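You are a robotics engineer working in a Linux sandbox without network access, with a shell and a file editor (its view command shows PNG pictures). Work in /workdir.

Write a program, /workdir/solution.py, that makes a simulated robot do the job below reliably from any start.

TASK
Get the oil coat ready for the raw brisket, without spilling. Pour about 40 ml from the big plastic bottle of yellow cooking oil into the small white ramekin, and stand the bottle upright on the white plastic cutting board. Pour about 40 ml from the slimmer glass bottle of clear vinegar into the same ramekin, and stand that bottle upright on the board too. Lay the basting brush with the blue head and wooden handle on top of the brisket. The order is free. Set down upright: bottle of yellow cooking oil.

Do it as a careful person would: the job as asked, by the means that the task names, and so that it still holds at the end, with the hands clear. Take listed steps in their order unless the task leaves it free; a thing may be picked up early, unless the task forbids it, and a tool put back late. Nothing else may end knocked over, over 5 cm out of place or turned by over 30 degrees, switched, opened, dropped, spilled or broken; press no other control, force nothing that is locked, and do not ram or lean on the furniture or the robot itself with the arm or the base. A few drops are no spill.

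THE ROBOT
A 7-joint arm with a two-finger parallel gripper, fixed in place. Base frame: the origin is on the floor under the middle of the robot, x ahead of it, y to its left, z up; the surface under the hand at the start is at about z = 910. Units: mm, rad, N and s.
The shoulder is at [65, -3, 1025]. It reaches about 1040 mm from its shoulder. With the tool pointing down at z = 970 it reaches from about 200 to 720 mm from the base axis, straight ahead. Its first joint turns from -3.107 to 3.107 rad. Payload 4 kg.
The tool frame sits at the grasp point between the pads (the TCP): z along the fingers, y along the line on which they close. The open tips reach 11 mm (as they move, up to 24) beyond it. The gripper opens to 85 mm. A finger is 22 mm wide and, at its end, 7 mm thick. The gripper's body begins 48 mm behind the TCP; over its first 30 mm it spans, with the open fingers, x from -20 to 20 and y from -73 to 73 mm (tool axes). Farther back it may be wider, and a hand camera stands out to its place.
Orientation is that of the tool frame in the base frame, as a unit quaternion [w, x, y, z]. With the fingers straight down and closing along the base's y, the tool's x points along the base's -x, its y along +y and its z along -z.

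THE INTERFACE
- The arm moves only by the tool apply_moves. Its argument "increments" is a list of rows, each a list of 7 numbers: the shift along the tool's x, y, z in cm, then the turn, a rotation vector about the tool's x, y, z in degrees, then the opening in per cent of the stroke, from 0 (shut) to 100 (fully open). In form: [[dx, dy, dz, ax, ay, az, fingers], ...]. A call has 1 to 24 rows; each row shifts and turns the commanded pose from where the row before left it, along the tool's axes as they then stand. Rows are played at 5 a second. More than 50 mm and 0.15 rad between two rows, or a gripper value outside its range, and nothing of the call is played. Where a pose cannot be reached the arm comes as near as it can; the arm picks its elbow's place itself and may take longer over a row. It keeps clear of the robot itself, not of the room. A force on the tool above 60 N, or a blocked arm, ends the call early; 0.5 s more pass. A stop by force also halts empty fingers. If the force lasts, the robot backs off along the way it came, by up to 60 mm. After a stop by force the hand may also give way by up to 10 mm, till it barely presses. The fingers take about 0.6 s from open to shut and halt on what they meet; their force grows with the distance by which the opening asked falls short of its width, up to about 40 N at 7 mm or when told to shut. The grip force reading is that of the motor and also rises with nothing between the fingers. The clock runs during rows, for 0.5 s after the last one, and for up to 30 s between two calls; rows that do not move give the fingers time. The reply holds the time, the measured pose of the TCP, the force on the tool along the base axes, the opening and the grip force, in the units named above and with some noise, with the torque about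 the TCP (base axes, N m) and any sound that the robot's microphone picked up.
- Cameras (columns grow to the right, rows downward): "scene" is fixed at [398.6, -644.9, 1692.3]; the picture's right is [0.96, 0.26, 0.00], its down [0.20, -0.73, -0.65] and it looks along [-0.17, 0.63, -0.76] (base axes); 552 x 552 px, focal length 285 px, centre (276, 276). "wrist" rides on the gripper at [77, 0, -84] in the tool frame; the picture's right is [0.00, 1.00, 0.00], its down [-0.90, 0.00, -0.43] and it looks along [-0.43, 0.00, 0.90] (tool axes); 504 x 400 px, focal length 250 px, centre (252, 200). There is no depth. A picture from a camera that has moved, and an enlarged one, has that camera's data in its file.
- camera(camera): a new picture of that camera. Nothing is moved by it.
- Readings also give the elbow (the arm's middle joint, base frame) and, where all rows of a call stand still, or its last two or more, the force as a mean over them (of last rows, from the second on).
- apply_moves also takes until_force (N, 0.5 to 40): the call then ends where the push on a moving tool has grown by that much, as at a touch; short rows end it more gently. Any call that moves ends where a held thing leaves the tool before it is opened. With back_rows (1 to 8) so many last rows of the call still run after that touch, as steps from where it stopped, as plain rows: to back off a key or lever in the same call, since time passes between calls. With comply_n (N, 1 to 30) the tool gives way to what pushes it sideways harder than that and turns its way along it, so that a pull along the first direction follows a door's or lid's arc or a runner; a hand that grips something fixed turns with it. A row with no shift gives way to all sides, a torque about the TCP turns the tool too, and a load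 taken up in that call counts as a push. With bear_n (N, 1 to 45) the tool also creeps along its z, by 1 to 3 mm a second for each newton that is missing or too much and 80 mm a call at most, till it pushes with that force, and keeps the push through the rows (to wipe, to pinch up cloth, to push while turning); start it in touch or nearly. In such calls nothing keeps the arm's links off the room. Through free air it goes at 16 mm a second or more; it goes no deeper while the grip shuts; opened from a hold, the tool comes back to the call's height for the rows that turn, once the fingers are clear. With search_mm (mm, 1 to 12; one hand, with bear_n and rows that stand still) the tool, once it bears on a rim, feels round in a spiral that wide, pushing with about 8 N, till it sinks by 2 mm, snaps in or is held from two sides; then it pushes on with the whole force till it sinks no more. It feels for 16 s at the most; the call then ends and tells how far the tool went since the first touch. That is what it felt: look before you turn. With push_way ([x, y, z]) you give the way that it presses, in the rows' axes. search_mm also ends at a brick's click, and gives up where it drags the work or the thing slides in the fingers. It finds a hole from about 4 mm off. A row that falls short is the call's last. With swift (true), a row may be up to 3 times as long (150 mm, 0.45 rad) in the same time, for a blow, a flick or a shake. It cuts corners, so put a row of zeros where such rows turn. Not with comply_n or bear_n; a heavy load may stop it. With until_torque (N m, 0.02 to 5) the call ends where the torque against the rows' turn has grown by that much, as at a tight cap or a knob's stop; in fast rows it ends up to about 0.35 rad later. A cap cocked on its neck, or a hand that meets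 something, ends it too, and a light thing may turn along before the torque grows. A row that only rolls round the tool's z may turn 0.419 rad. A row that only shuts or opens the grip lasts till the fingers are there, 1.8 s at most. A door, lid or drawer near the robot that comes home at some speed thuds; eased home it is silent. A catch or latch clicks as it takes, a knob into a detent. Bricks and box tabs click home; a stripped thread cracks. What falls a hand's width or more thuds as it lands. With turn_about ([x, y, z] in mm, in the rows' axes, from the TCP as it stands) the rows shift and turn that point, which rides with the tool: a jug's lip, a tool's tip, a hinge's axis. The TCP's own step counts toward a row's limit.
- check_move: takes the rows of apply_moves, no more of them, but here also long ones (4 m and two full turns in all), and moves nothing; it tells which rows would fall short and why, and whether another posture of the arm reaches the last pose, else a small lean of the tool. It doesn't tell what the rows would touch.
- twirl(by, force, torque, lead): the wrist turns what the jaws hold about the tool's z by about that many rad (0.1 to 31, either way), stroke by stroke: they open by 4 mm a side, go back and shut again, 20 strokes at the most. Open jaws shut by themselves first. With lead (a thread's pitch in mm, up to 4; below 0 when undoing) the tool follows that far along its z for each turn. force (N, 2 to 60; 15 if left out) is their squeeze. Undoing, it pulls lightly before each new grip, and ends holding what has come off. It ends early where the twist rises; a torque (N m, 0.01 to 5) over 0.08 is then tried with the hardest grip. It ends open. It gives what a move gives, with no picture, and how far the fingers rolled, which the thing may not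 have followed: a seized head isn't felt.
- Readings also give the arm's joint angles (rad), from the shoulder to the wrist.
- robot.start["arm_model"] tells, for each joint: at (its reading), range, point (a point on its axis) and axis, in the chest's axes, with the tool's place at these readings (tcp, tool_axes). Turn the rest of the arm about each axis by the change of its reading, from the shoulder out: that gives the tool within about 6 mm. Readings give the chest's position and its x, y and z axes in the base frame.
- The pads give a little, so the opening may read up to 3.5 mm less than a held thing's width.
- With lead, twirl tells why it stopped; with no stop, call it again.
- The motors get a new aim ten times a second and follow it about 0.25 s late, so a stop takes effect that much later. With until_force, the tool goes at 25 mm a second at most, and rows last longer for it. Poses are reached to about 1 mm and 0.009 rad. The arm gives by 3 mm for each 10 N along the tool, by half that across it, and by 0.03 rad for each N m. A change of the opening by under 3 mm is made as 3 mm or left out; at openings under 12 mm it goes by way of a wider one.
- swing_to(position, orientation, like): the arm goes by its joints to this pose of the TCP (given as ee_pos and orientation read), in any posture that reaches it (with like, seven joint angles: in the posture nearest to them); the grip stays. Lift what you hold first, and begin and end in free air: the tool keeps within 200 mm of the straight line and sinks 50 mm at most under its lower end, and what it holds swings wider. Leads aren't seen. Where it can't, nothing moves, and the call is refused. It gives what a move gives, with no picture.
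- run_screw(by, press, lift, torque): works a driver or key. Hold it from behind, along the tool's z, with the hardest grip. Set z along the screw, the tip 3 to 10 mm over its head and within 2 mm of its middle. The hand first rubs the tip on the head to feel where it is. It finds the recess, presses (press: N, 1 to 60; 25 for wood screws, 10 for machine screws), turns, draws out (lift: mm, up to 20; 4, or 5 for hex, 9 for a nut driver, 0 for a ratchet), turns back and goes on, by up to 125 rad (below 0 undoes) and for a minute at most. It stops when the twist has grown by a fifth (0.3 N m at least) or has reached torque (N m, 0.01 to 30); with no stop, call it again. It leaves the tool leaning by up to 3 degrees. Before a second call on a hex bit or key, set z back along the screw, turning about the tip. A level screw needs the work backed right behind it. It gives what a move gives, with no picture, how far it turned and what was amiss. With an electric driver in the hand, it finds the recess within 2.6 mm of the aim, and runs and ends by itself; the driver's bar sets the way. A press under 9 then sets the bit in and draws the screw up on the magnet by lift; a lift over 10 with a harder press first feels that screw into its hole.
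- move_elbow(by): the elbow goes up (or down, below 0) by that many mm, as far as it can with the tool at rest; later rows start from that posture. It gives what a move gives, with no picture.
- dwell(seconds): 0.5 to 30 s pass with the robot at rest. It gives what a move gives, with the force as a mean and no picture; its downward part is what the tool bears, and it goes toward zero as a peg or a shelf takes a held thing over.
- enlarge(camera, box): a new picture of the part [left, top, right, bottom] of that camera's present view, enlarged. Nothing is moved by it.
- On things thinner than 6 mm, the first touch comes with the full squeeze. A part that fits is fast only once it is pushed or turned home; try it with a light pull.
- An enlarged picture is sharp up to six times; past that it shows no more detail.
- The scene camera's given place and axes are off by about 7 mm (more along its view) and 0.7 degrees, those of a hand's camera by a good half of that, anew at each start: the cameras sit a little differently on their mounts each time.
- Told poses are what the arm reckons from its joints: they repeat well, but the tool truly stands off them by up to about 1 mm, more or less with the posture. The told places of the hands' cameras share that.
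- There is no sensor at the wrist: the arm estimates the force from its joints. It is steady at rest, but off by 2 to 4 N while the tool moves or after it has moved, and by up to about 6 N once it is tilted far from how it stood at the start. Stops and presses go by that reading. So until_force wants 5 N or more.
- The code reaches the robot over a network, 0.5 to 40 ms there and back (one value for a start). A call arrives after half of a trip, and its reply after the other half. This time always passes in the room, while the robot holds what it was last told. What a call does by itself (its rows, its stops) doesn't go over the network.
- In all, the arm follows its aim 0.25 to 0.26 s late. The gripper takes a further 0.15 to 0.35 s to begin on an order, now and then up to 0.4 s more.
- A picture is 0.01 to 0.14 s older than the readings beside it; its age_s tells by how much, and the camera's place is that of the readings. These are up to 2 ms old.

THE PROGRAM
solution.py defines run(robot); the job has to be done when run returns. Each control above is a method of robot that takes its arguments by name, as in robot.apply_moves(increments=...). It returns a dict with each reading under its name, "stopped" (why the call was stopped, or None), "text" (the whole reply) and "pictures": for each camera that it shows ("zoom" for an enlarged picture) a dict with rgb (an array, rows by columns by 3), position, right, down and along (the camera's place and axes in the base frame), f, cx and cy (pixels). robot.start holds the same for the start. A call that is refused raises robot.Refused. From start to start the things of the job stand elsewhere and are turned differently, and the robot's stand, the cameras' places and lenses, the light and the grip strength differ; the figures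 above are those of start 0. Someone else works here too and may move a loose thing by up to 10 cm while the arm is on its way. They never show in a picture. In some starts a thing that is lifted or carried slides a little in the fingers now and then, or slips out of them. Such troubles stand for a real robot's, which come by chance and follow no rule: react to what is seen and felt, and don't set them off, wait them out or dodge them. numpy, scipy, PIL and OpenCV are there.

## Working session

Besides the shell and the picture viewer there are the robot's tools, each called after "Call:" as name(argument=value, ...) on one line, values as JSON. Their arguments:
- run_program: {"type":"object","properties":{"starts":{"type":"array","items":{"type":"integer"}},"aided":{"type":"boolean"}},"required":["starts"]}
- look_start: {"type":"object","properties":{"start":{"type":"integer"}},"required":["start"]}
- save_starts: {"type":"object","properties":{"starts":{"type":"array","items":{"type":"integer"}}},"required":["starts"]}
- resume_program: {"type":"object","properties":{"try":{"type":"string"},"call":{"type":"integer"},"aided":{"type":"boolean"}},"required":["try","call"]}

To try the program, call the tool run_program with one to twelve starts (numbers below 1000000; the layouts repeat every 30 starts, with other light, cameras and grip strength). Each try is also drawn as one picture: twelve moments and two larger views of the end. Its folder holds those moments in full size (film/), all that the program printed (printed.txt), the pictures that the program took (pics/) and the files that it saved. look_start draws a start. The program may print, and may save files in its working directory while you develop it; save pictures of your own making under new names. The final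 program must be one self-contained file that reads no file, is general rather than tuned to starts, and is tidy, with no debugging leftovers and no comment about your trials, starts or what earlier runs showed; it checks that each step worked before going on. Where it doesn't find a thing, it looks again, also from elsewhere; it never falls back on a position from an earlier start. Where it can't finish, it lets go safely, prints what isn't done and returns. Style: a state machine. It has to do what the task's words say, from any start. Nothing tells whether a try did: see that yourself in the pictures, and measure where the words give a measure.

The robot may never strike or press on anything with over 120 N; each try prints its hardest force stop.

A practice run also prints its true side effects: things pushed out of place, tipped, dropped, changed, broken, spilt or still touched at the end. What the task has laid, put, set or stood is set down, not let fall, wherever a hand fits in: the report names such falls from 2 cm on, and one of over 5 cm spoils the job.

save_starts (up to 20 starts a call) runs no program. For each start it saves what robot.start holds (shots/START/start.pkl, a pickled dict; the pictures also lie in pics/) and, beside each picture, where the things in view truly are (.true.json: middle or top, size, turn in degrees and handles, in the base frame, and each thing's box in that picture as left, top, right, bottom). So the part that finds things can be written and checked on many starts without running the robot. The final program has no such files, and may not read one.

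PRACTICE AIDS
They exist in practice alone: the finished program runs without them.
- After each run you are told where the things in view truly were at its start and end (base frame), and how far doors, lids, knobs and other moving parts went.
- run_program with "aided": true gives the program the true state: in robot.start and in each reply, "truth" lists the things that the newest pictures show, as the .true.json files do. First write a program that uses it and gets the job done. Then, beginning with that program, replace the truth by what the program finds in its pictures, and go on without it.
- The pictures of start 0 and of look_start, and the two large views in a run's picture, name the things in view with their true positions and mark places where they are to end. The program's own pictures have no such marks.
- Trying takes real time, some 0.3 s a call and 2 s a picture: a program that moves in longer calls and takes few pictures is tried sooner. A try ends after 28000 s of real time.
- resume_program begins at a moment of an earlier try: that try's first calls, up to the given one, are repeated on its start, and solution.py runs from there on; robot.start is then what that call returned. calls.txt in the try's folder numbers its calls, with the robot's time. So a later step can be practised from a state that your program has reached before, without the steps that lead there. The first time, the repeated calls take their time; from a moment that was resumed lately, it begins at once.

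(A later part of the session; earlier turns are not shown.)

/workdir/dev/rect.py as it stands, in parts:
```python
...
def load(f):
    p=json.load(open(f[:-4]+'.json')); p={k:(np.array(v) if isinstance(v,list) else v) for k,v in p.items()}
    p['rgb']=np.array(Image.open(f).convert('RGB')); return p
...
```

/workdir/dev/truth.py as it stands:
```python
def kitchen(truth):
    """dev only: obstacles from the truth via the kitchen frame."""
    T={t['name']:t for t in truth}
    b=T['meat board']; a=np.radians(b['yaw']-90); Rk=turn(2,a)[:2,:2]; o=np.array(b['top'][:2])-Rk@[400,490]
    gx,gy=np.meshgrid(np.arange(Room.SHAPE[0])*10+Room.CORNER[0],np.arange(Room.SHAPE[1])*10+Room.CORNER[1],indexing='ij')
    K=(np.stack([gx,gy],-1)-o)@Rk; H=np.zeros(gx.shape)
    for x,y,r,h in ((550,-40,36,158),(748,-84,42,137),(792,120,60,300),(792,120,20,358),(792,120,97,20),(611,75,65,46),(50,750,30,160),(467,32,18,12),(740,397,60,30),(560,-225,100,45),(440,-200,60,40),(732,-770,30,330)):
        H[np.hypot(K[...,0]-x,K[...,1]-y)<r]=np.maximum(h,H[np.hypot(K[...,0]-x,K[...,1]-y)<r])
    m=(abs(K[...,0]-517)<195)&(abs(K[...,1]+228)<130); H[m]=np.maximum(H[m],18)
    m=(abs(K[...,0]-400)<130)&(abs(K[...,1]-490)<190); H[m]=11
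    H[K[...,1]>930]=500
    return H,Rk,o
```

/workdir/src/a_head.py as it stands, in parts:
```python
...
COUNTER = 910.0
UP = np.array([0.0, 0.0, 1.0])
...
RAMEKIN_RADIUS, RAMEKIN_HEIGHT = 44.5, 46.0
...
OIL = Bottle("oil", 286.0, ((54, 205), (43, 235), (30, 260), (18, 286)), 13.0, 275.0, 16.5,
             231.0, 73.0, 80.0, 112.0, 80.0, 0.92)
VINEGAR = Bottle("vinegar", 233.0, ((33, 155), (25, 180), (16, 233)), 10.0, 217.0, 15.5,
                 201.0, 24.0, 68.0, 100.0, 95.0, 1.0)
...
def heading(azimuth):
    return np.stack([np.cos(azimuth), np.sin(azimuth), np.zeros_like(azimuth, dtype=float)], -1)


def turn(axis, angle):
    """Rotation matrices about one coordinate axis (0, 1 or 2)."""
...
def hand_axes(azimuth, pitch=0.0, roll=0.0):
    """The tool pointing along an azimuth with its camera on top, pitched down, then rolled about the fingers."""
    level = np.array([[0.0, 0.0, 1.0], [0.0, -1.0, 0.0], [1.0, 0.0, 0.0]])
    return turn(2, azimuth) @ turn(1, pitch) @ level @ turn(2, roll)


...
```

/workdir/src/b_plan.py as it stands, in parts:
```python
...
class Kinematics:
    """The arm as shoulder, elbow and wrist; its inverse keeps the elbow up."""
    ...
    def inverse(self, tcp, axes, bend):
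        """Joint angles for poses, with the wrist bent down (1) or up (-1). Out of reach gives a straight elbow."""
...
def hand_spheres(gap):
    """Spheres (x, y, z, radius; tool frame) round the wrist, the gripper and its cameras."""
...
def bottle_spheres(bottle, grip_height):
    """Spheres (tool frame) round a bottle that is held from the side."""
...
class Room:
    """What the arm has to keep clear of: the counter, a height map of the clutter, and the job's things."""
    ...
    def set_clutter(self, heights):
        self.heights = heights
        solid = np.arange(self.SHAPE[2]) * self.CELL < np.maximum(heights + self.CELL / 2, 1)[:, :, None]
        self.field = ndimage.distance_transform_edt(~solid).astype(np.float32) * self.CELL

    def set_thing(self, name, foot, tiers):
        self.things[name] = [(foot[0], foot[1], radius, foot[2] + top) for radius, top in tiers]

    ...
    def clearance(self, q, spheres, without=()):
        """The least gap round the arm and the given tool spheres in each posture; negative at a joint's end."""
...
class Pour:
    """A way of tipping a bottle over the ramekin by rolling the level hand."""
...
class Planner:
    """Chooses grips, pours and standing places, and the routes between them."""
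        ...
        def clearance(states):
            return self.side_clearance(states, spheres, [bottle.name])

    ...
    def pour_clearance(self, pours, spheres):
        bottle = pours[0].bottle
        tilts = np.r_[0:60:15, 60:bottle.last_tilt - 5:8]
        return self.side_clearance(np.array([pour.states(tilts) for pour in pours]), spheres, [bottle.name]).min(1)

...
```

View /workdir/dev/m.png

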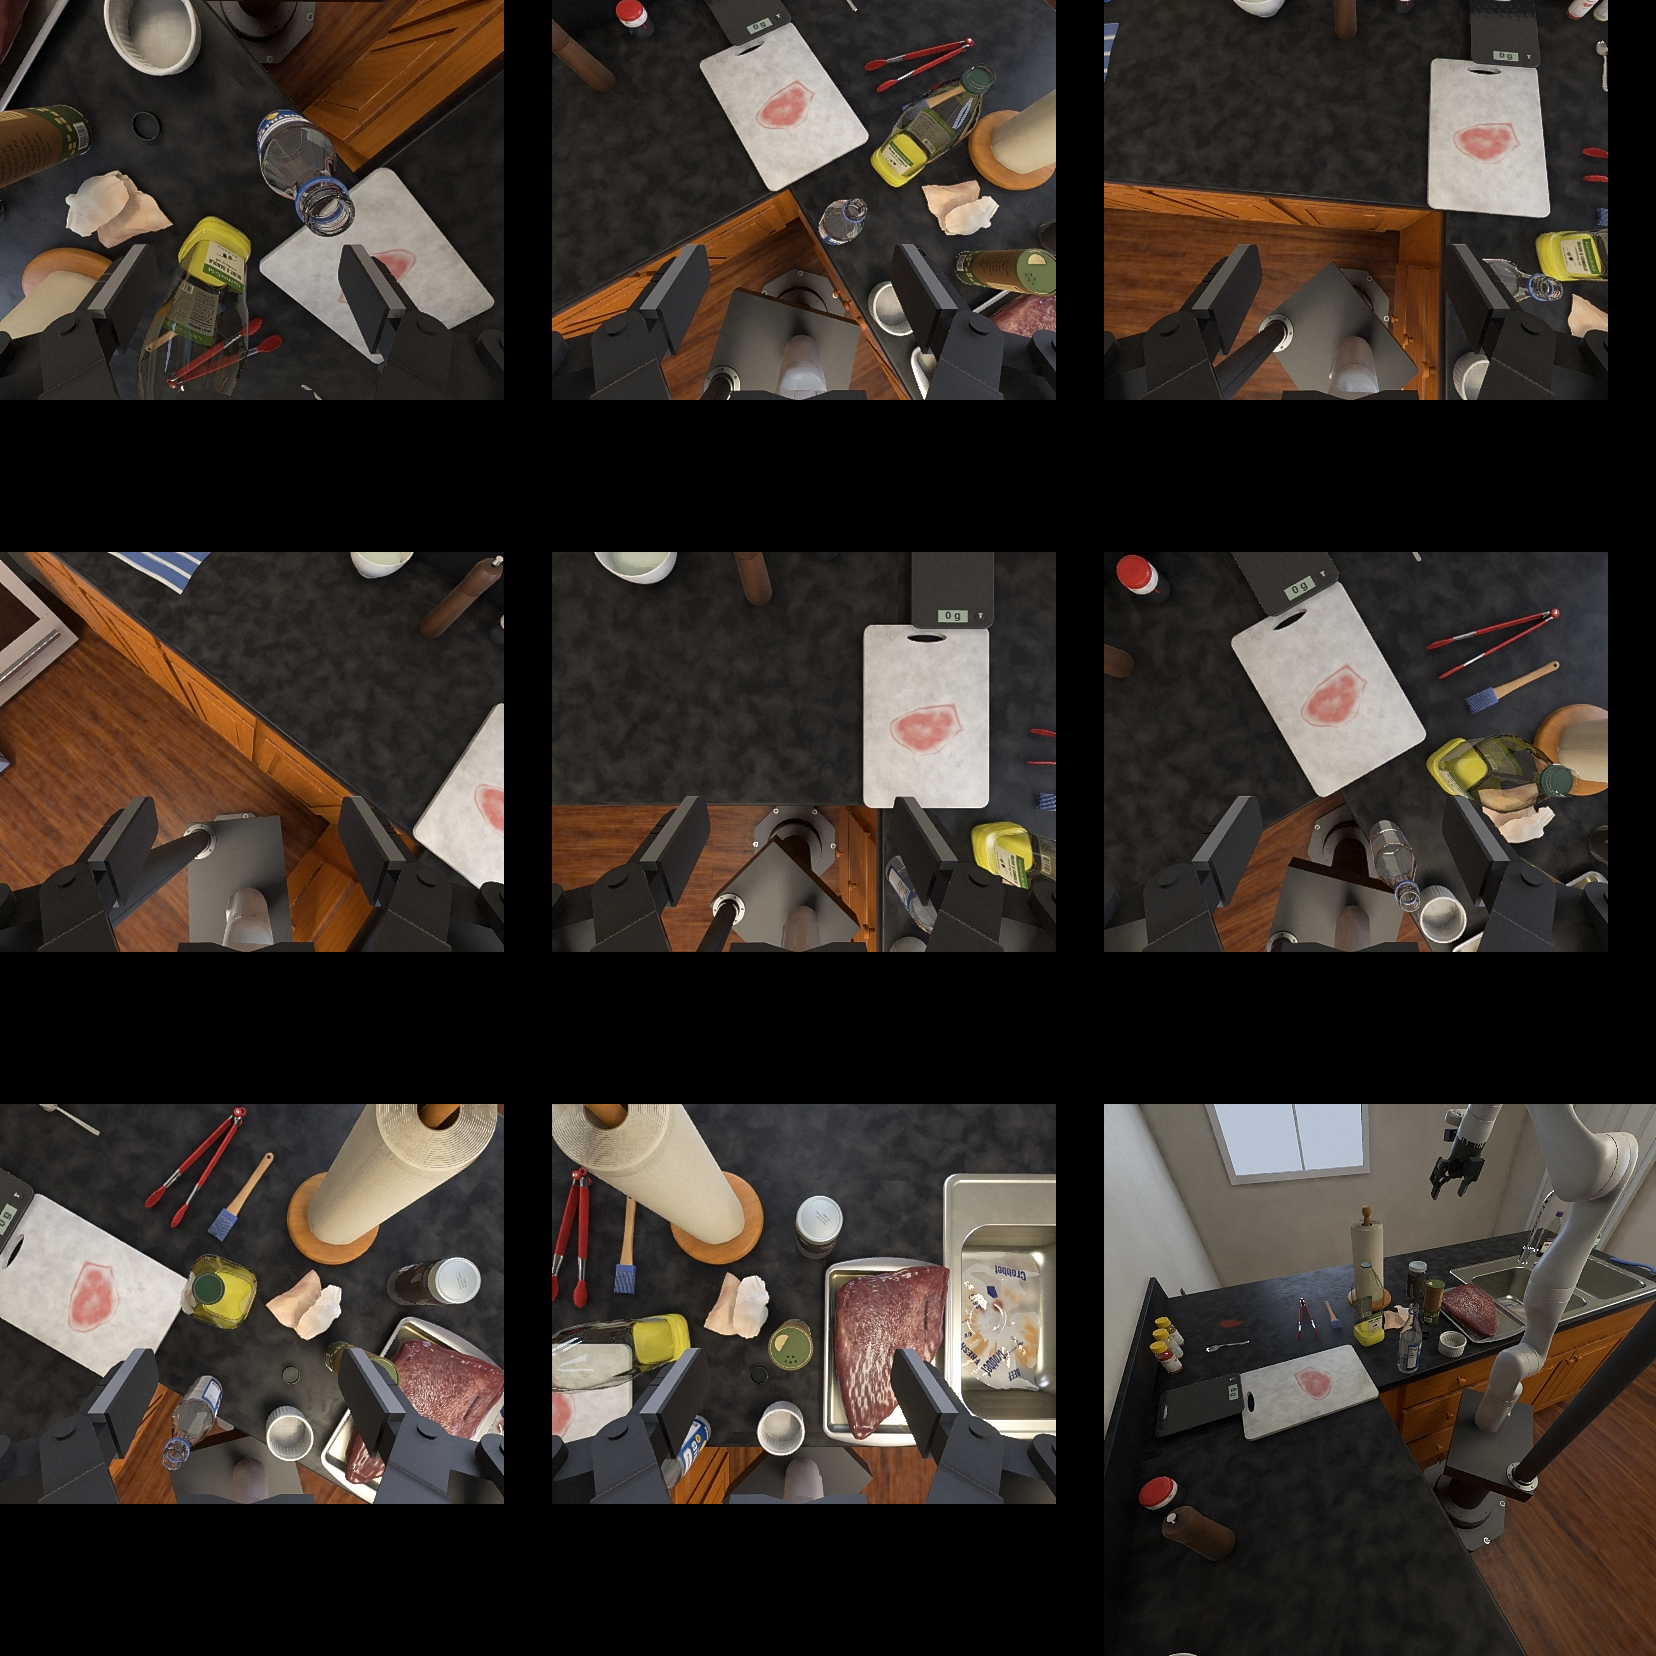

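```bash
cd /workdir; python3 - <<'E'
import json,numpy as np,pickle
for s in range(30):
    T={t['name']:t for t in json.load(open(f'shots/{s}/pics/000_scene.true.json'))['things']}
    st=pickle.load(open(f'shots/{s}/start.pkl','rb'))
    def g(n,k='centre'):
        return '%5d %5d'%tuple(T[n][k][:2]) if n in T else '     -     '
    print('%2d'%s,'oil',g('bottle of cooking oil'),'%4d'%T['bottle of cooking oil']['yaw'],'vin',g('bottle of vinegar'),'ram',g('rub bowl'),'brush',g('basting brush'),'%4d'%T.get('basting brush',{}).get('yaw',0),'board',g('meat board','top'),'%4d'%T['meat board']['yaw'],'meat',g('raw beef brisket'),'cam',np.round(st['pictures']['scene']['position']).astype(int),'tcp',np.round(st['ee_pos']).astype(int))
E
python3 dev/plantest.py
```

```text
 0 oil   455   155 -104 vin   390   263 ram   366    14 brush   550   300   90 board   400   490   90 meat   535  -221 cam [ 399 -645 1692] tcp [ 246  285 1212]
 1 oil   521  -294   15 vin   486  -149 ram   334  -320 brush   672  -248   45 board   700    -7   45 meat   293  -605 cam [ 220 -647 1691] tcp [ 375   25 1175]
 2 oil   542   -86   53 vin   364    12 ram   249  -130 brush   739  -165  131 board   629   205   45 meat   222  -393 cam [ 222  645 1532] tcp [ 375  -31 1175]
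 3 oil   576   161   60 vin   490   263 ram   461    22 brush   650   300   90 board   500   490   90 meat   635  -221 cam [ 400  497 1531] tcp [ 224  303 1175]
 4 oil   293   450  105 vin   209   359 ram   317   259 brush   247   601  135 board     7   629  135 meat   605   222 cam [ 398  498 1531] tcp [ 222  304 1209]
 5 oil   476   161   60 vin   345   242 ram   373    24 brush   550   300   90 board   400   490   90 meat   535  -221 cam [ 401  646 1691] tcp [ 311  211 1210]
 6 oil   476   161   60 vin   357   243 ram   374    29 brush   550   300   90 board   400   490   90 meat   535  -221 cam [ 399  497 1691] tcp [ 215  309 1175]
 7 oil   476   161   60 vin   352   202 ram   373    24 brush   550   300   90 board   400   490   90 meat   535  -221 cam [ 220  646 1691] tcp [ 364   97 1215]
 8 oil   426   211   60 vin   340   313 ram   326    47 brush   500   350   90 board   350   540   90 meat   485  -171 cam [ 221  647 1531] tcp [ 134  351 1175]
 9 oil   517   217   -1 vin   402   270 ram   430    42 brush   600   350   90 board   450   540   90 meat   585  -171 cam [ 399  498 1531] tcp [ 203  316 1174]
10 oil   521  -152   15 vin   532   -19 ram   304  -219 brush   672  -106   45 board   700   134   45 meat   293  -464 cam [ 402 -498 1691] tcp [ 376   -6 1175]
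11 oil   393  -291 -144 vin   387  -118 ram   273  -218 brush   566  -212   45 board   594    28   45 meat   187  -570 cam [ 398  495 1692] tcp [ 326 -187 1176]
12 oil   576   161   60 vin   444   220 ram   445    70 brush   650   300   90 board   500   490   90 meat   635  -221 cam [ 399  647 1691] tcp [ 275  257 1220]
13 oil   576   261   60 vin   446   314 ram   447   127 brush   650   400   90 board   500   590   90 meat   635  -121 cam [  55  646 1533] tcp [ 372  -56 1218]
14 oil   539   149  122 vin   490   263 ram   463   -16 brush   650   300   90 board   500   490   90 meat   635  -221 cam [ 223  646 1532] tcp [ 348 -142 1175]
15 oil   426   161   60 vin   306   176 ram   321     9 brush   500   300   90 board   350   490   90 meat   485  -221 cam [ 402 -495 1692] tcp [ 378  261 1175]
16 oil   426   211   60 vin   340   313 ram   304    69 brush   521   454  -90 board   350   540   90 meat   485  -171 cam [ 220  498 1531] tcp [  87  366 1175]
17 oil   521  -294   15 vin   469  -173 ram   356  -277 brush   672  -248   45 board   700    -7   45 meat   293  -605 cam [ 223  493 1695] tcp [ 228 -299 1175]
18 oil   526   211   60 vin   440   313 ram   440    55 brush   600   350   90 board   450   540   90 meat   585  -171 cam [  54  647 1532] tcp [ 359 -114 1207]
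19 oil   444   133 -173 vin   411   254 ram   432    -5 brush   600   300   90 board   450   490   90 meat   585  -221 cam [ 400 -495 1532] tcp [ 312  210 1175]
20 oil   532   255    9 vin   393   254 ram   418    64 brush   744   350   10 board   450   540   90 meat   585  -171 cam [ 399  497 1531] tcp [ 211  311 1175]
21 oil   309   392   92 vin   568   494 ram   313   229 brush   500   550   90 board   350   740   90 meat   485    29 cam [  54 -495 1534] tcp [ 336  168 1176]
22 oil   426   211   60 vin   294   253 ram   330   100 brush   500   350   90 board   350   540   90 meat   485  -171 cam [ 222  498 1531] tcp [ 376   15 1175]
23 oil   526   211   60 vin   390   278 ram   409    46 brush   600   350   90 board   450   540   90 meat   585  -171 cam [ 400  498 1691] tcp [ 148  346 1175]
24 oil   476   161   60 vin   360   214 ram   380    50 brush   550   300   90 board   400   490   90 meat   535  -221 cam [ 398  498 1531] tcp [ 130  353 1175]
25 oil   576   261   60 vin   447   329 ram   459    97 brush   650   400   90 board   500   590   90 meat   635  -121 cam [  55  648 1532] tcp [ 350  138 1218]
26 oil   521  -223   15 vin   461   -96 ram   312  -294 brush   672  -177   45 board   700    63   45 meat   293  -534 cam [ 222  645 1692] tcp [ 336 -257 1175]
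27 oil   484   160    1 vin   440   263 ram   416    22 brush   600   300   90 board   450   490   90 meat   585  -221 cam [ 400 -644 1693] tcp [ 335  279 1175]
28 oil   518    55 -158 vin   603   122 ram   399   -54 brush   742    35   45 board   771   276   45 meat   363  -322 cam [  55  644 1535] tcp [ 385 -251 1175]
29 oil   526   211   60 vin   386   253 ram   430   100 brush   600   350   90 board   450   540   90 meat   585  -171 cam [  55  647 1533] tcp [ 362 -101 1174]
 0 | oil az   75 off  -1 gap  67 sw 3 pour  -45  1 +24 gap  20 n6 h70 st n6 h70 az  -15 | vinegar az   90 off   0 gap  88 sw 4 pour   65  1 +12 gap  19 n4 h70 st n4 h70 az   95 1.2s
 1 | oil az   15 off   0 gap  69 sw 3 pour    5  1 +24 gap  20 n4 h70 st n5 h70 az   20 | vinegar az  -70 off   0 gap 106 sw 3 pour -100 -1 +24 gap  27 n4 h70 st n4 h70 az  -30 0.9s
 2 | oil NO GRIP 0.2s
 3 | oil az   60 off   0 gap  63 sw 3 pour   60  1 +24 gap  20 n4 h70 st n5 h70 az   70 | vinegar az  -30 off   0 gap  62 sw 3 pour  -45  1 +24 gap  27 n4 h70 st n4 h70 az    5 1.0s
 4 | oil az  110 off   5 gap  23 sw 2 pour  105  1 +24 gap  20 n5 h70 st n6 h70 az  160 | vinegar az  120 off   0 gap  80 sw 3 pour  105  1 +24 gap  27 n4 h70 st n4 h70 az  130 1.1s
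 5 | oil az   60 off   0 gap  59 sw 3 pour  -35  1 +12 gap  13 n5 h70 st n5 h70 az  -15 | vinegar az   95 off   0 gap  69 sw 4 pour   65  1 +12 gap  19 n4 h70 st n4 h70 az   95 0.7s
 6 | oil az   60 off   0 gap  59 sw 3 pour  -35  1 +24 gap  20 n5 h70 st n5 h70 az  -15 | vinegar az   90 off   0 gap  73 sw 4 pour   65  1 +12 gap  19 n4 h70 st n4 h70 az   95 0.9s
 7 | oil NO GRIP 0.1s
 8 | oil az   70 off  10 gap  47 sw 3 pour  -45  1 +12 gap  10 n6 h70 st n5 h70 az  120 | vinegar az   95 off   0 gap  63 sw 3 pour  -45  1 +24 gap  10 n5 h70 st n6 h70 az   85 1.9s
 9 | oil az   85 off  -4 gap  55 sw 3 pour   65  1 +24 gap  20 n4 h70 st n5 h70 az  110 | vinegar az   90 off   0 gap  97 sw 3 pour   65  1 +24 gap  27 n4 h70 st n4 h70 az   95 0.8s
10 | oil az   20 off   5 gap  65 sw 3 pour   20  1 + 0 gap   9 n4 h70 st n5 h70 az   65 | vinegar az  -55 off   0 gap 100 sw 3 pour  -85  1 +12 gap  19 n4 h70 st n4 h70 az  -50 0.9s
11 | oil NO GRIP 0.2s
12 | oil az   60 off   0 gap  58 sw 3 pour   70  1 +24 gap  20 n4 h70 st n5 h70 az   60 | vinegar az   80 off   0 gap 105 sw 4 pour   65  1 +24 gap  27 n4 h70 st n4 h70 az   95 1.2s
13 | oil az   65 off   5 gap  57 sw 3 pour   75  1 +24 gap  20 n4 h70 st n5 h70 az   60 | vinegar az   95 off   0 gap 100 sw 4 pour   70  1 +24 gap  27 n4 h70 st n4 h70 az   90 1.0s
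14 | oil az   50 off  18 gap  55 sw 3 pour   55  1 +24 gap  20 n4 h70 st n5 h70 az   70 | vinegar az  -30 off   0 gap  62 sw 3 pour  -55 -1 +24 gap  27 n4 h70 st n4 h70 az    5 1.0s
15 | oil NO GRIP 0.2s
16 | oil NO GRIP 0.2s
17 | oil az   20 off   5 gap  48 sw 3 pour   15  1 +24 gap  20 n5 h70 st n5 h70 az   20 | vinegar az  -70 off   0 gap  99 sw 3 pour  -85  1 +24 gap  27 n4 h70 st n4 h70 az  -30 0.9s
18 | oil az   60 off   0 gap  63 sw 3 pour   70  1 +24 gap  20 n4 h70 st n5 h70 az   75 | vinegar az   85 off   0 gap 107 sw 4 pour   65  1 +24 gap  27 n4 h70 st n4 h70 az   95 1.0s
19 | oil az   80 off -17 gap  33 sw 3 pour   60  1 +24 gap  20 n4 h70 st n5 h70 az  115 | vinegar az   85 off   0 gap 103 sw 3 pour   55  1 +24 gap  27 n4 h70 st n4 h70 az   95 0.9s
20 | oil az   95 off  -4 gap  27 sw 3 pour   70  1 +24 gap  20 n4 h70 st n5 h70 az  105 | vinegar az   90 off   0 gap  89 sw 3 pour   70  1 +24 gap  27 n4 h70 st n4 h70 az   95 0.9s
21 | oil az   95 off   3 gap  66 sw 3 pour  105  1 +12 gap  12 n4 h70 st n4 h70 az  105 | vinegar az   95 off   0 gap  28 sw 3 pour  105  1 +24 gap  27 n4 h70 st n4 h70 az  130 0.7s
22 | oil NO GRIP 0.1s
23 | oil az   60 off   0 gap  66 sw 3 pour   70  1 +24 gap  19 n4 h70 st n5 h70 az  110 | vinegar az   90 off   0 gap 102 sw 3 pour   65  1 +24 gap  27 n4 h70 st n4 h70 az   95 0.6s
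24 | oil az   65 off   5 gap  47 sw 3 pour   70  1 + 0 gap   9 n4 h70 st n5 h70 az  115 | vinegar az   90 off   0 gap  68 sw 3 pour   70  1 +24 gap  26 n4 h70 st n4 h70 az   95 0.8s
25 | oil az   65 off   5 gap  67 sw 3 pour   70  1 +24 gap  20 n4 h70 st n6 h70 az   65 | vinegar az   95 off   0 gap 107 sw 3 pour   65  1 +24 gap  27 n4 h70 st n4 h70 az   95 1.2s
26 | oil az   20 off   5 gap  54 sw 3 pour   10  1 +24 gap  20 n4 h70 st n5 h70 az   10 | vinegar az  -65 off   0 gap  87 sw 3 pour -105 -1 +24 gap  27 n4 h70 st n4 h70 az  -30 0.7s
27 | oil az   85 off  -6 gap  36 sw 3 pour   65  1 +24 gap  20 n4 h70 st n5 h70 az   75 | vinegar az   85 off   0 gap 109 sw 4 pour   65  1 +24 gap  27 n4 h70 st n4 h70 az   95 1.0s
28 | oil az  -60 off   8 gap  23 sw 3 pour  -75  1 +24 gap  20 n4 h70 st n6 h70 az  -20 | vinegar az  -45 off   0 gap 107 sw 2 pour  -55  1 +24 gap  27 n4 h70 st n4 h70 az  -25 1.0s
29 | oil az   65 off   5 gap  57 sw 3 pour   75  1 +24 gap  20 n4 h70 st n5 h70 az  105 | vinegar az   90 off   0 gap  89 sw 3 pour   70  1 +24 gap  27 n4 h70 st n4 h70 az   95 0.8s
```

```bash
cd /workdir; cat > dev/pourmap.py <<'E'
import sys,pickle,json,time
for f in ('src/a_head.py','src/b_plan.py','dev/truth.py'): exec(open('/workdir/'+f).read())
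np.set_printoptions(precision=2,suppress=True,linewidth=250)
for s in (map(int,sys.argv[1:]) if sys.argv[1:] else range(30)):
    st=pickle.load(open(f'shots/{s}/start.pkl','rb')); truth=json.load(open(f'shots/{s}/pics/000_scene.true.json'))['things']
    T={t['name']:t for t in truth}; kin=Kinematics(st); room=Room(kin); P=Planner(kin,room)
    H,Rk,o=kitchen(truth); room.set_clutter(H)
    feet={b.name:np.r_[T[n]['centre'][:2],COUNTER] for b,n in ((OIL,'bottle of cooking oil'),(VINEGAR,'bottle of vinegar'))}
    ram=np.r_[T['rub bowl']['centre'][:2],COUNTER]
    room.set_thing('ramekin',ram,[(45,46)])
    b=OIL
    sph=np.vstack([hand_spheres(b.grip_width),bottle_spheres(b,b.grip_height)]); mouth=np.array([b.height-b.grip_height,0,0])
    for vin in (1,0):
        if vin: room.set_thing('vinegar',feet['vinegar'],VINEGAR.tiers)
        else: room.things.pop('vinegar')
        out=''
        for side in (1,-1):
            pours=[Pour(b,ram,mouth,az,side,24.) for az in P.AZIMUTHS]
            g=P.pour_clearance(pours,sph)
            out+=f' side {side}: '+' '.join(f'{np.degrees(a):.0f}:{x:.0f}' for a,x in zip(P.AZIMUTHS,g) if x>0)
        print(s,'vin' if vin else '   ',out)
E
python3 dev/pourmap.py
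```

```text
0 vin  side 1: -60:1 -55:5 -50:18 -45:20 -40:20 side -1: 45:2
0      side 1: -60:1 -55:5 -50:18 -45:20 -40:20 side -1: 45:2
1 vin  side 1: -90:7 -85:20 -80:20 5:20 10:20 15:20 20:20 25:8 side -1: -125:2 -120:18 -115:20 -110:20 -105:20 -100:6 -20:2 -15:2 -10:2 -5:2 0:2
1      side 1: -100:2 -95:16 -90:20 -85:20 -80:20 5:20 10:20 15:20 20:20 25:8 side -1: -125:2 -120:20 -115:20 -110:20 -105:20 -100:6 -20:2 -15:2 -10:2 -5:2 0:2
2 vin  side 1:  side -1: 
2      side 1:  side -1: 
3 vin  side 1: -60:1 -55:10 -50:20 -45:20 -40:20 -35:20 -30:9 60:20 65:20 70:20 75:11 side -1: -70:5 -65:20 -60:20 -55:20 -50:8 35:2 40:2 45:2
3      side 1: -60:1 -55:10 -50:20 -45:20 -40:20 -35:20 -30:20 60:20 65:20 70:20 75:11 side -1: -70:5 -65:20 -60:20 -55:20 -50:8 35:2 40:2 45:2
4 vin  side 1: 105:20 110:20 side -1: 80:2 85:2 90:2 95:1
4      side 1: 105:20 110:20 side -1: 80:2 85:2 90:2 95:1
5 vin  side 1: -40:5 -35:14 side -1: 
5      side 1: -60:1 -55:8 -50:20 -45:20 -40:20 -35:14 side -1: 
6 vin  side 1: -40:10 -35:20 side -1: 
6      side 1: -60:3 -55:11 -50:20 -45:20 -40:20 -35:20 side -1: 
7 vin  side 1:  side -1: 
7      side 1: -60:1 -55:8 -50:20 -45:20 -40:20 -35:14 side -1: 
8 vin  side 1: -45:3 -40:9 -35:11 side -1: 
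8      side 1: -45:3 -40:9 -35:11 side -1: 
9 vin  side 1: -40:11 -35:20 -30:20 65:20 70:20 75:9 side -1: -60:18 -55:20 -50:10 40:2 45:2 50:2
9      side 1: -55:0 -50:4 -45:13 -40:20 -35:20 -30:20 65:20 70:20 75:9 side -1: -60:18 -55:20 -50:10 40:2 45:2 50:2
10 vin  side 1: -90:2 -85:19 -80:13 20:3 side -1: -5:2 0:2 5:2 10:2 15:2
10      side 1: -90:2 -85:19 -80:13 20:3 side -1: -5:2 0:2 5:2 10:2 15:2
11 vin  side 1:  side -1: 
11      side 1: -110:5 -105:20 -100:20 -95:20 -90:20 -85:9 side -1: 
12 vin  side 1: 65:11 70:20 75:20 80:15 side -1: -60:11 -55:18 -50:20 -45:16
12      side 1: -65:7 -60:20 -55:20 -50:20 -45:20 -40:20 -35:20 -30:20 -25:20 -20:3 65:11 70:20 75:20 80:15 side -1: -60:12 -55:20 -50:20 -45:16
13 vin  side 1: -35:10 -30:7 70:3 75:20 80:20 85:20 90:14 side -1: -55:7 -50:20 -45:20 -40:20 -35:13
13      side 1: -55:17 -50:20 -45:20 -40:20 -35:20 -30:20 -25:20 -20:20 -15:20 -10:0 70:3 75:20 80:20 85:20 90:14 side -1: -55:7 -50:20 -45:20 -40:20 -35:13
14 vin  side 1: -55:1 -50:2 -45:17 -40:20 -35:20 50:4 55:20 60:20 65:20 70:10 side -1: -75:8 -70:20 -65:20 -60:20 -55:7 30:2 35:2 40:2 45:2 50:2 55:2
14      side 1: -55:1 -50:2 -45:17 -40:20 -35:20 50:4 55:20 60:20 65:20 70:10 side -1: -75:8 -70:20 -65:20 -60:20 -55:7 30:2 35:2 40:2 45:2 50:2 55:2
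15 vin  side 1:  side -1: 45:2
15      side 1: -50:1 -45:9 -40:6 side -1: 45:2
16 vin  side 1:  side -1: 
16      side 1:  side -1: 
17 vin  side 1: 10:11 15:20 20:20 25:20 30:7 side -1: -115:1 -110:12 -105:18 -100:20 -95:2 -10:2 -5:2
17      side 1: -115:1 -110:4 -105:20 -100:20 -95:20 -90:20 -85:20 -80:20 -75:20 10:11 15:20 20:20 25:20 30:7 side -1: -115:12 -110:20 -105:20 -100:20 -95:2 -10:2 -5:2
18 vin  side 1: -55:1 -50:8 -45:20 -40:20 -35:20 -30:20 -25:18 65:20 70:20 75:20 80:2 side -1: -60:17 -55:20 -50:20 40:2
18      side 1: -55:1 -50:8 -45:20 -40:20 -35:20 -30:20 -25:18 65:20 70:20 75:20 80:2 side -1: -60:17 -55:20 -50:20 40:2
19 vin  side 1: -50:5 -45:14 -40:20 -35:16 55:5 60:20 65:20 70:0 side -1: -70:6 -65:20 -60:20 35:2 40:2 45:2
19      side 1: -55:1 -50:5 -45:14 -40:20 -35:16 55:5 60:20 65:20 70:0 side -1: -70:6 -65:20 -60:20 35:2 40:2 45:2
20 vin  side 1: -30:8 -25:16 70:20 75:19 side -1: -55:17 -50:20 45:2
20      side 1: -60:1 -55:5 -50:17 -45:20 -40:20 -35:20 -30:20 -25:16 70:20 75:19 side -1: -55:17 -50:20 45:2
21 vin  side 1: 105:10 side -1: 
21      side 1: 105:10 side -1: 
22 vin  side 1:  side -1: 
22      side 1: -40:5 -35:0 side -1: 
23 vin  side 1: -45:5 -40:20 -35:20 -30:20 65:3 70:19 75:1 side -1: -60:1 -55:19 -50:3 45:2 50:2
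23      side 1: -55:1 -50:8 -45:20 -40:20 -35:20 -30:20 65:3 70:19 75:1 side -1: -60:1 -55:19 -50:3 45:2 50:2
24 vin  side 1: 70:2 side -1: 
24      side 1: -60:1 -55:18 -50:20 -45:20 -40:20 -35:19 -30:16 70:2 side -1: 
25 vin  side 1: -45:10 -40:20 -35:20 -30:20 -25:20 -20:4 65:3 70:20 75:20 80:20 85:17 side -1: -60:7 -55:20 -50:20 -45:20 -40:19 45:2 50:2
25      side 1: -55:1 -50:8 -45:20 -40:20 -35:20 -30:20 -25:20 -20:20 -15:7 65:3 70:20 75:20 80:20 85:17 side -1: -60:7 -55:20 -50:20 -45:20 -40:19 45:2 50:2
26 vin  side 1: -90:1 -85:14 -80:2 5:6 10:20 15:20 20:14 side -1: -120:9 -115:20 -110:20 -105:14 -15:2 -10:2 -5:2 0:2 5:2 10:2
26      side 1: -90:1 -85:14 -80:2 5:6 10:20 15:20 20:14 side -1: -120:9 -115:20 -110:20 -105:14 -15:2 -10:2 -5:2 0:2 5:2 10:2
27 vin  side 1: -55:9 -50:20 -45:20 -40:20 -35:20 -30:1 65:20 70:8 side -1: -60:18 -55:13 40:2 45:2
27      side 1: -60:1 -55:9 -50:20 -45:20 -40:20 -35:20 -30:1 65:20 70:8 side -1: -60:18 -55:13 40:2 45:2
28 vin  side 1: -80:4 -75:20 -70:9 50:8 55:7 side -1: -75:0 -70:18
28      side 1: -80:4 -75:20 -70:20 -65:20 -60:20 -55:20 -50:20 -45:8 50:8 55:7 side -1: -75:0 -70:18
29 vin  side 1: 70:7 75:20 80:20 85:10 side -1: -50:6 -45:19 -40:8
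29      side 1: -60:5 -55:20 -50:20 -45:20 -40:20 -35:20 -30:20 -25:20 -20:20 70:7 75:20 80:20 85:10 side -1: -55:9 -50:20 -45:20 -40:8
```

```bash
cd /workdir; cat > dev/pourmap.py <<'E'
import sys,pickle,json,time
for f in ('src/a_head.py','src/b_plan.py','dev/truth.py'): exec(open('/workdir/'+f).read())
np.set_printoptions(precision=2,suppress=True,linewidth=250)
def poses(b,target,mouth,az,side,spin,extra,deg):
    tilt=np.radians(deg)
    drop = b.height*np.cos(tilt)+(b.tiers[0][0]-b.mouth_radius)*np.sin(tilt)
    floor=np.interp(deg,[40,62],[RAMEKIN_HEIGHT+24,18])
    lowest=np.interp(deg,[b.dry_tilt,b.dry_tilt+10],[125,b.lowest_lip])
    fw=heading(az-side*np.pi/2)
    lip=np.array([*target[:2],COUNTER+extra])-10*fw+np.maximum(floor+drop,lowest)[:,None]*UP
    ax0=hand_axes(az,0.0,side*tilt); axes=ax0@turn(0,-side*spin*SG)
    return lip-axes@mouth-ax0@np.array([0,side*b.mouth_radius,0]),axes
SG=1
if poses(OIL,np.zeros(3),np.zeros(3),0.,1,0.5,0,np.array([90.]))[1][0,2,2]>0: SG=-1
print(SG)
for s in (map(int,sys.argv[1:]) if sys.argv[1:] else range(30)):
    st=pickle.load(open(f'shots/{s}/start.pkl','rb')); truth=json.load(open(f'shots/{s}/pics/000_scene.true.json'))['things']
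    T={t['name']:t for t in truth}; kin=Kinematics(st); room=Room(kin); P=Planner(kin,room)
    H,Rk,o=kitchen(truth); room.set_clutter(H)
    feet={b.name:np.r_[T[n]['centre'][:2],COUNTER] for b,n in ((OIL,'bottle of cooking oil'),(VINEGAR,'bottle of vinegar'))}
    ram=np.r_[T['rub bowl']['centre'][:2],COUNTER]
    room.set_thing('ramekin',ram,[(45,46)])
    b=OIL
    sph=np.vstack([hand_spheres(b.grip_width),bottle_spheres(b,b.grip_height)]); mouth=np.array([b.height-b.grip_height,0,0])
    room.set_thing('vinegar',feet['vinegar'],VINEGAR.tiers)
    for spin in (0,15,30,45):
        out=''
        for side in (1,-1):
            g=[]
            for az in P.AZIMUTHS:
                deg=np.r_[0:60:15,60:b.last_tilt-5:8].astype(float)
                p,R=poses(b,ram,mouth,az,side,np.radians(spin),12.,deg); q=kin.inverse(p,R,-1)
                g.append(np.minimum(room.clearance(q,sph),400*(-q[:,5]-0.1)).min())
            out+=f' side {side}: '+' '.join(f'{np.degrees(a):.0f}:{x:.0f}' for a,x in zip(P.AZIMUTHS,g) if x>8)
        print(s,spin,out)
E
python3 dev/pourmap.py 0 2 5 7 8 10 11 15 16 21 22 24; python3 -c "
import pickle;s=pickle.load(open('/workdir/shots/0/start.pkl','rb'));print(s['arm_model']['range'])"
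```

```text
1
0 0  side 1: -50:13 -45:14 -40:14 side -1: 
0 15  side 1: -45:12 -40:19 70:10 side -1: -65:9
0 30  side 1:  side -1: -65:10
0 45  side 1:  side -1: 
2 0  side 1:  side -1: 
2 15  side 1:  side -1: 
2 30  side 1:  side -1: 
2 45  side 1:  side -1: 
5 0  side 1: -35:13 side -1: 
5 15  side 1: -35:8 70:19 side -1: -60:17
5 30  side 1:  side -1: 
5 45  side 1:  side -1: 
7 0  side 1:  side -1: 
7 15  side 1: 70:19 side -1: -60:8
7 30  side 1:  side -1: 
7 45  side 1:  side -1: 
8 0  side 1: -45:10 side -1: 
8 15  side 1:  side -1: 
8 30  side 1:  side -1: 
8 45  side 1:  side -1: 
10 0  side 1: -85:13 -80:13 20:9 side -1: 
10 15  side 1: -85:9 -80:8 20:13 25:19 side -1: -110:16 -105:19
10 30  side 1: 25:17 side -1: -110:17
10 45  side 1:  side -1: 
11 0  side 1:  side -1: 
11 15  side 1: 20:15 side -1: -110:10
11 30  side 1:  side -1: 
11 45  side 1:  side -1: 
15 0  side 1:  side -1: 
15 15  side 1:  side -1: 
15 30  side 1:  side -1: 
15 45  side 1:  side -1: 
16 0  side 1:  side -1: 
16 15  side 1:  side -1: 
16 30  side 1:  side -1: 
16 45  side 1:  side -1: 
21 0  side 1: 105:12 side -1: 
21 15  side 1: 105:19 110:19 side -1: 
21 30  side 1: 110:11 side -1: 
21 45  side 1:  side -1: 
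22 0  side 1:  side -1: 
22 15  side 1:  side -1: 
22 30  side 1:  side -1: 
22 45  side 1:  side -1: 
24 0  side 1: 70:9 side -1: 
24 15  side 1: 75:19 side -1: -55:12
24 30  side 1:  side -1: 
24 45  side 1:  side -1: 
[[-3.05433, 3.05433], [-2.19911, 2.19911], [-3.05433, 3.05433], [0.03491, 2.53073], [-3.05433, 3.05433], [-2.04204, 2.04204], [-3.05433, 3.05433]]
```

```bash
cd /workdir; sed -i 's/deg=np.r_\[0:60:15,60:b.last_tilt-5:8\].astype(float)/deg=np.r_[float(__import__("os").environ.get("D0",0)):b.last_tilt-5:8]/' dev/pourmap.py; D0=72 python3 dev/pourmap.py 0 2 5 7 8 11 15 16 21 22
```

```text
1
0 0  side 1: -50:15 -45:15 -40:15 65:8 70:12 side -1: -65:11 -60:10
0 15  side 1: -50:15 -45:21 -40:16 70:10 side -1: -65:9 -60:9
0 30  side 1: -50:15 -45:25 -40:25 65:19 70:11 125:10 130:9 side -1: -65:10 -60:20
0 45  side 1: -50:15 -45:30 -40:31 -35:31 -30:17 120:10 125:28 130:31 135:17 side -1: -130:16 -125:28 -120:26 -115:11 -65:9 -60:31 -55:29 -50:16
2 0  side 1:  side -1: 
2 15  side 1:  side -1: 
2 30  side 1: 95:8 100:11 side -1: 
2 45  side 1: 90:9 side -1: 90:11 95:12 100:14 105:16
5 0  side 1: -35:11 70:15 side -1: -60:15
5 15  side 1: 70:21 side -1: -60:19
5 30  side 1: 65:14 70:23 130:10 side -1: -60:25
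5 45  side 1: -45:11 -40:11 -35:14 -30:20 -25:20 125:24 130:31 135:24 140:9 side -1: -130:13 -125:10 -120:11 -60:28 -55:31 -50:23 -45:11
7 0  side 1: 70:15 side -1: 
7 15  side 1: 70:21 side -1: 
7 30  side 1: 65:14 70:23 130:10 side -1: 
7 45  side 1: 125:24 130:31 135:24 140:9 side -1: -60:12 -55:21 -50:23 -45:11
8 0  side 1: -45:15 -40:15 -35:15 75:8 side -1: -55:8
8 15  side 1: -45:16 -40:21 -35:12 75:8 side -1: 
8 30  side 1: -45:16 -40:18 -35:17 75:8 135:9 140:14 side -1: -55:8
8 45  side 1: -45:16 -40:31 -35:31 -30:29 -25:13 135:25 140:15 side -1: -120:15 -115:25 -55:8 -50:25 -45:13 135:9
11 0  side 1: 20:15 side -1: -110:11
11 15  side 1: 20:18 side -1: 
11 30  side 1: 15:11 20:19 80:14 side -1: 
11 45  side 1: 20:9 75:21 80:31 85:22 side -1: -105:16 -100:20 -95:8 70:11
15 0  side 1:  side -1: 
15 15  side 1:  side -1: 
15 30  side 1: 65:9 130:15 135:10 side -1: 
15 45  side 1: 125:16 130:18 side -1: -55:16 130:10
16 0  side 1: -55:9 -50:15 -45:15 -40:15 -35:15 side -1: 
16 15  side 1: -50:21 -45:21 -40:17 side -1: 
16 30  side 1: -55:8 -50:13 -45:10 -40:9 145:10 side -1: 
16 45  side 1: -55:9 -50:24 -45:31 -40:29 -35:24 140:17 145:12 side -1: -110:22 -45:17 -40:10 130:24 135:30 140:22 145:14
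21 0  side 1: -45:12 -40:15 -35:15 -30:15 -25:15 -20:15 -15:15 -10:13 105:12 110:12 side -1: -30:9
21 15  side 1: -40:21 -35:21 -30:21 -25:21 -20:21 -15:9 105:21 110:21 side -1: 
21 30  side 1: -45:9 -40:24 -35:12 100:13 105:25 110:25 side -1: 
21 45  side 1: -45:9 -40:9 15:16 20:18 85:10 90:19 95:30 100:31 105:31 110:26 160:17 165:17 170:12 175:11 side -1: -95:10 -90:26 -85:17 -80:8 -25:12 -20:19 -15:20 -10:15 -5:11 0:9 135:8 140:15 145:17 150:12
22 0  side 1: 85:14 side -1: -45:15
22 15  side 1: 85:13 side -1: 
22 30  side 1: 85:18 side -1: -45:8
22 45  side 1: 140:12 145:20 150:20 side -1: -45:14 -40:25 -35:17 125:19 130:27 135:24 140:12
```

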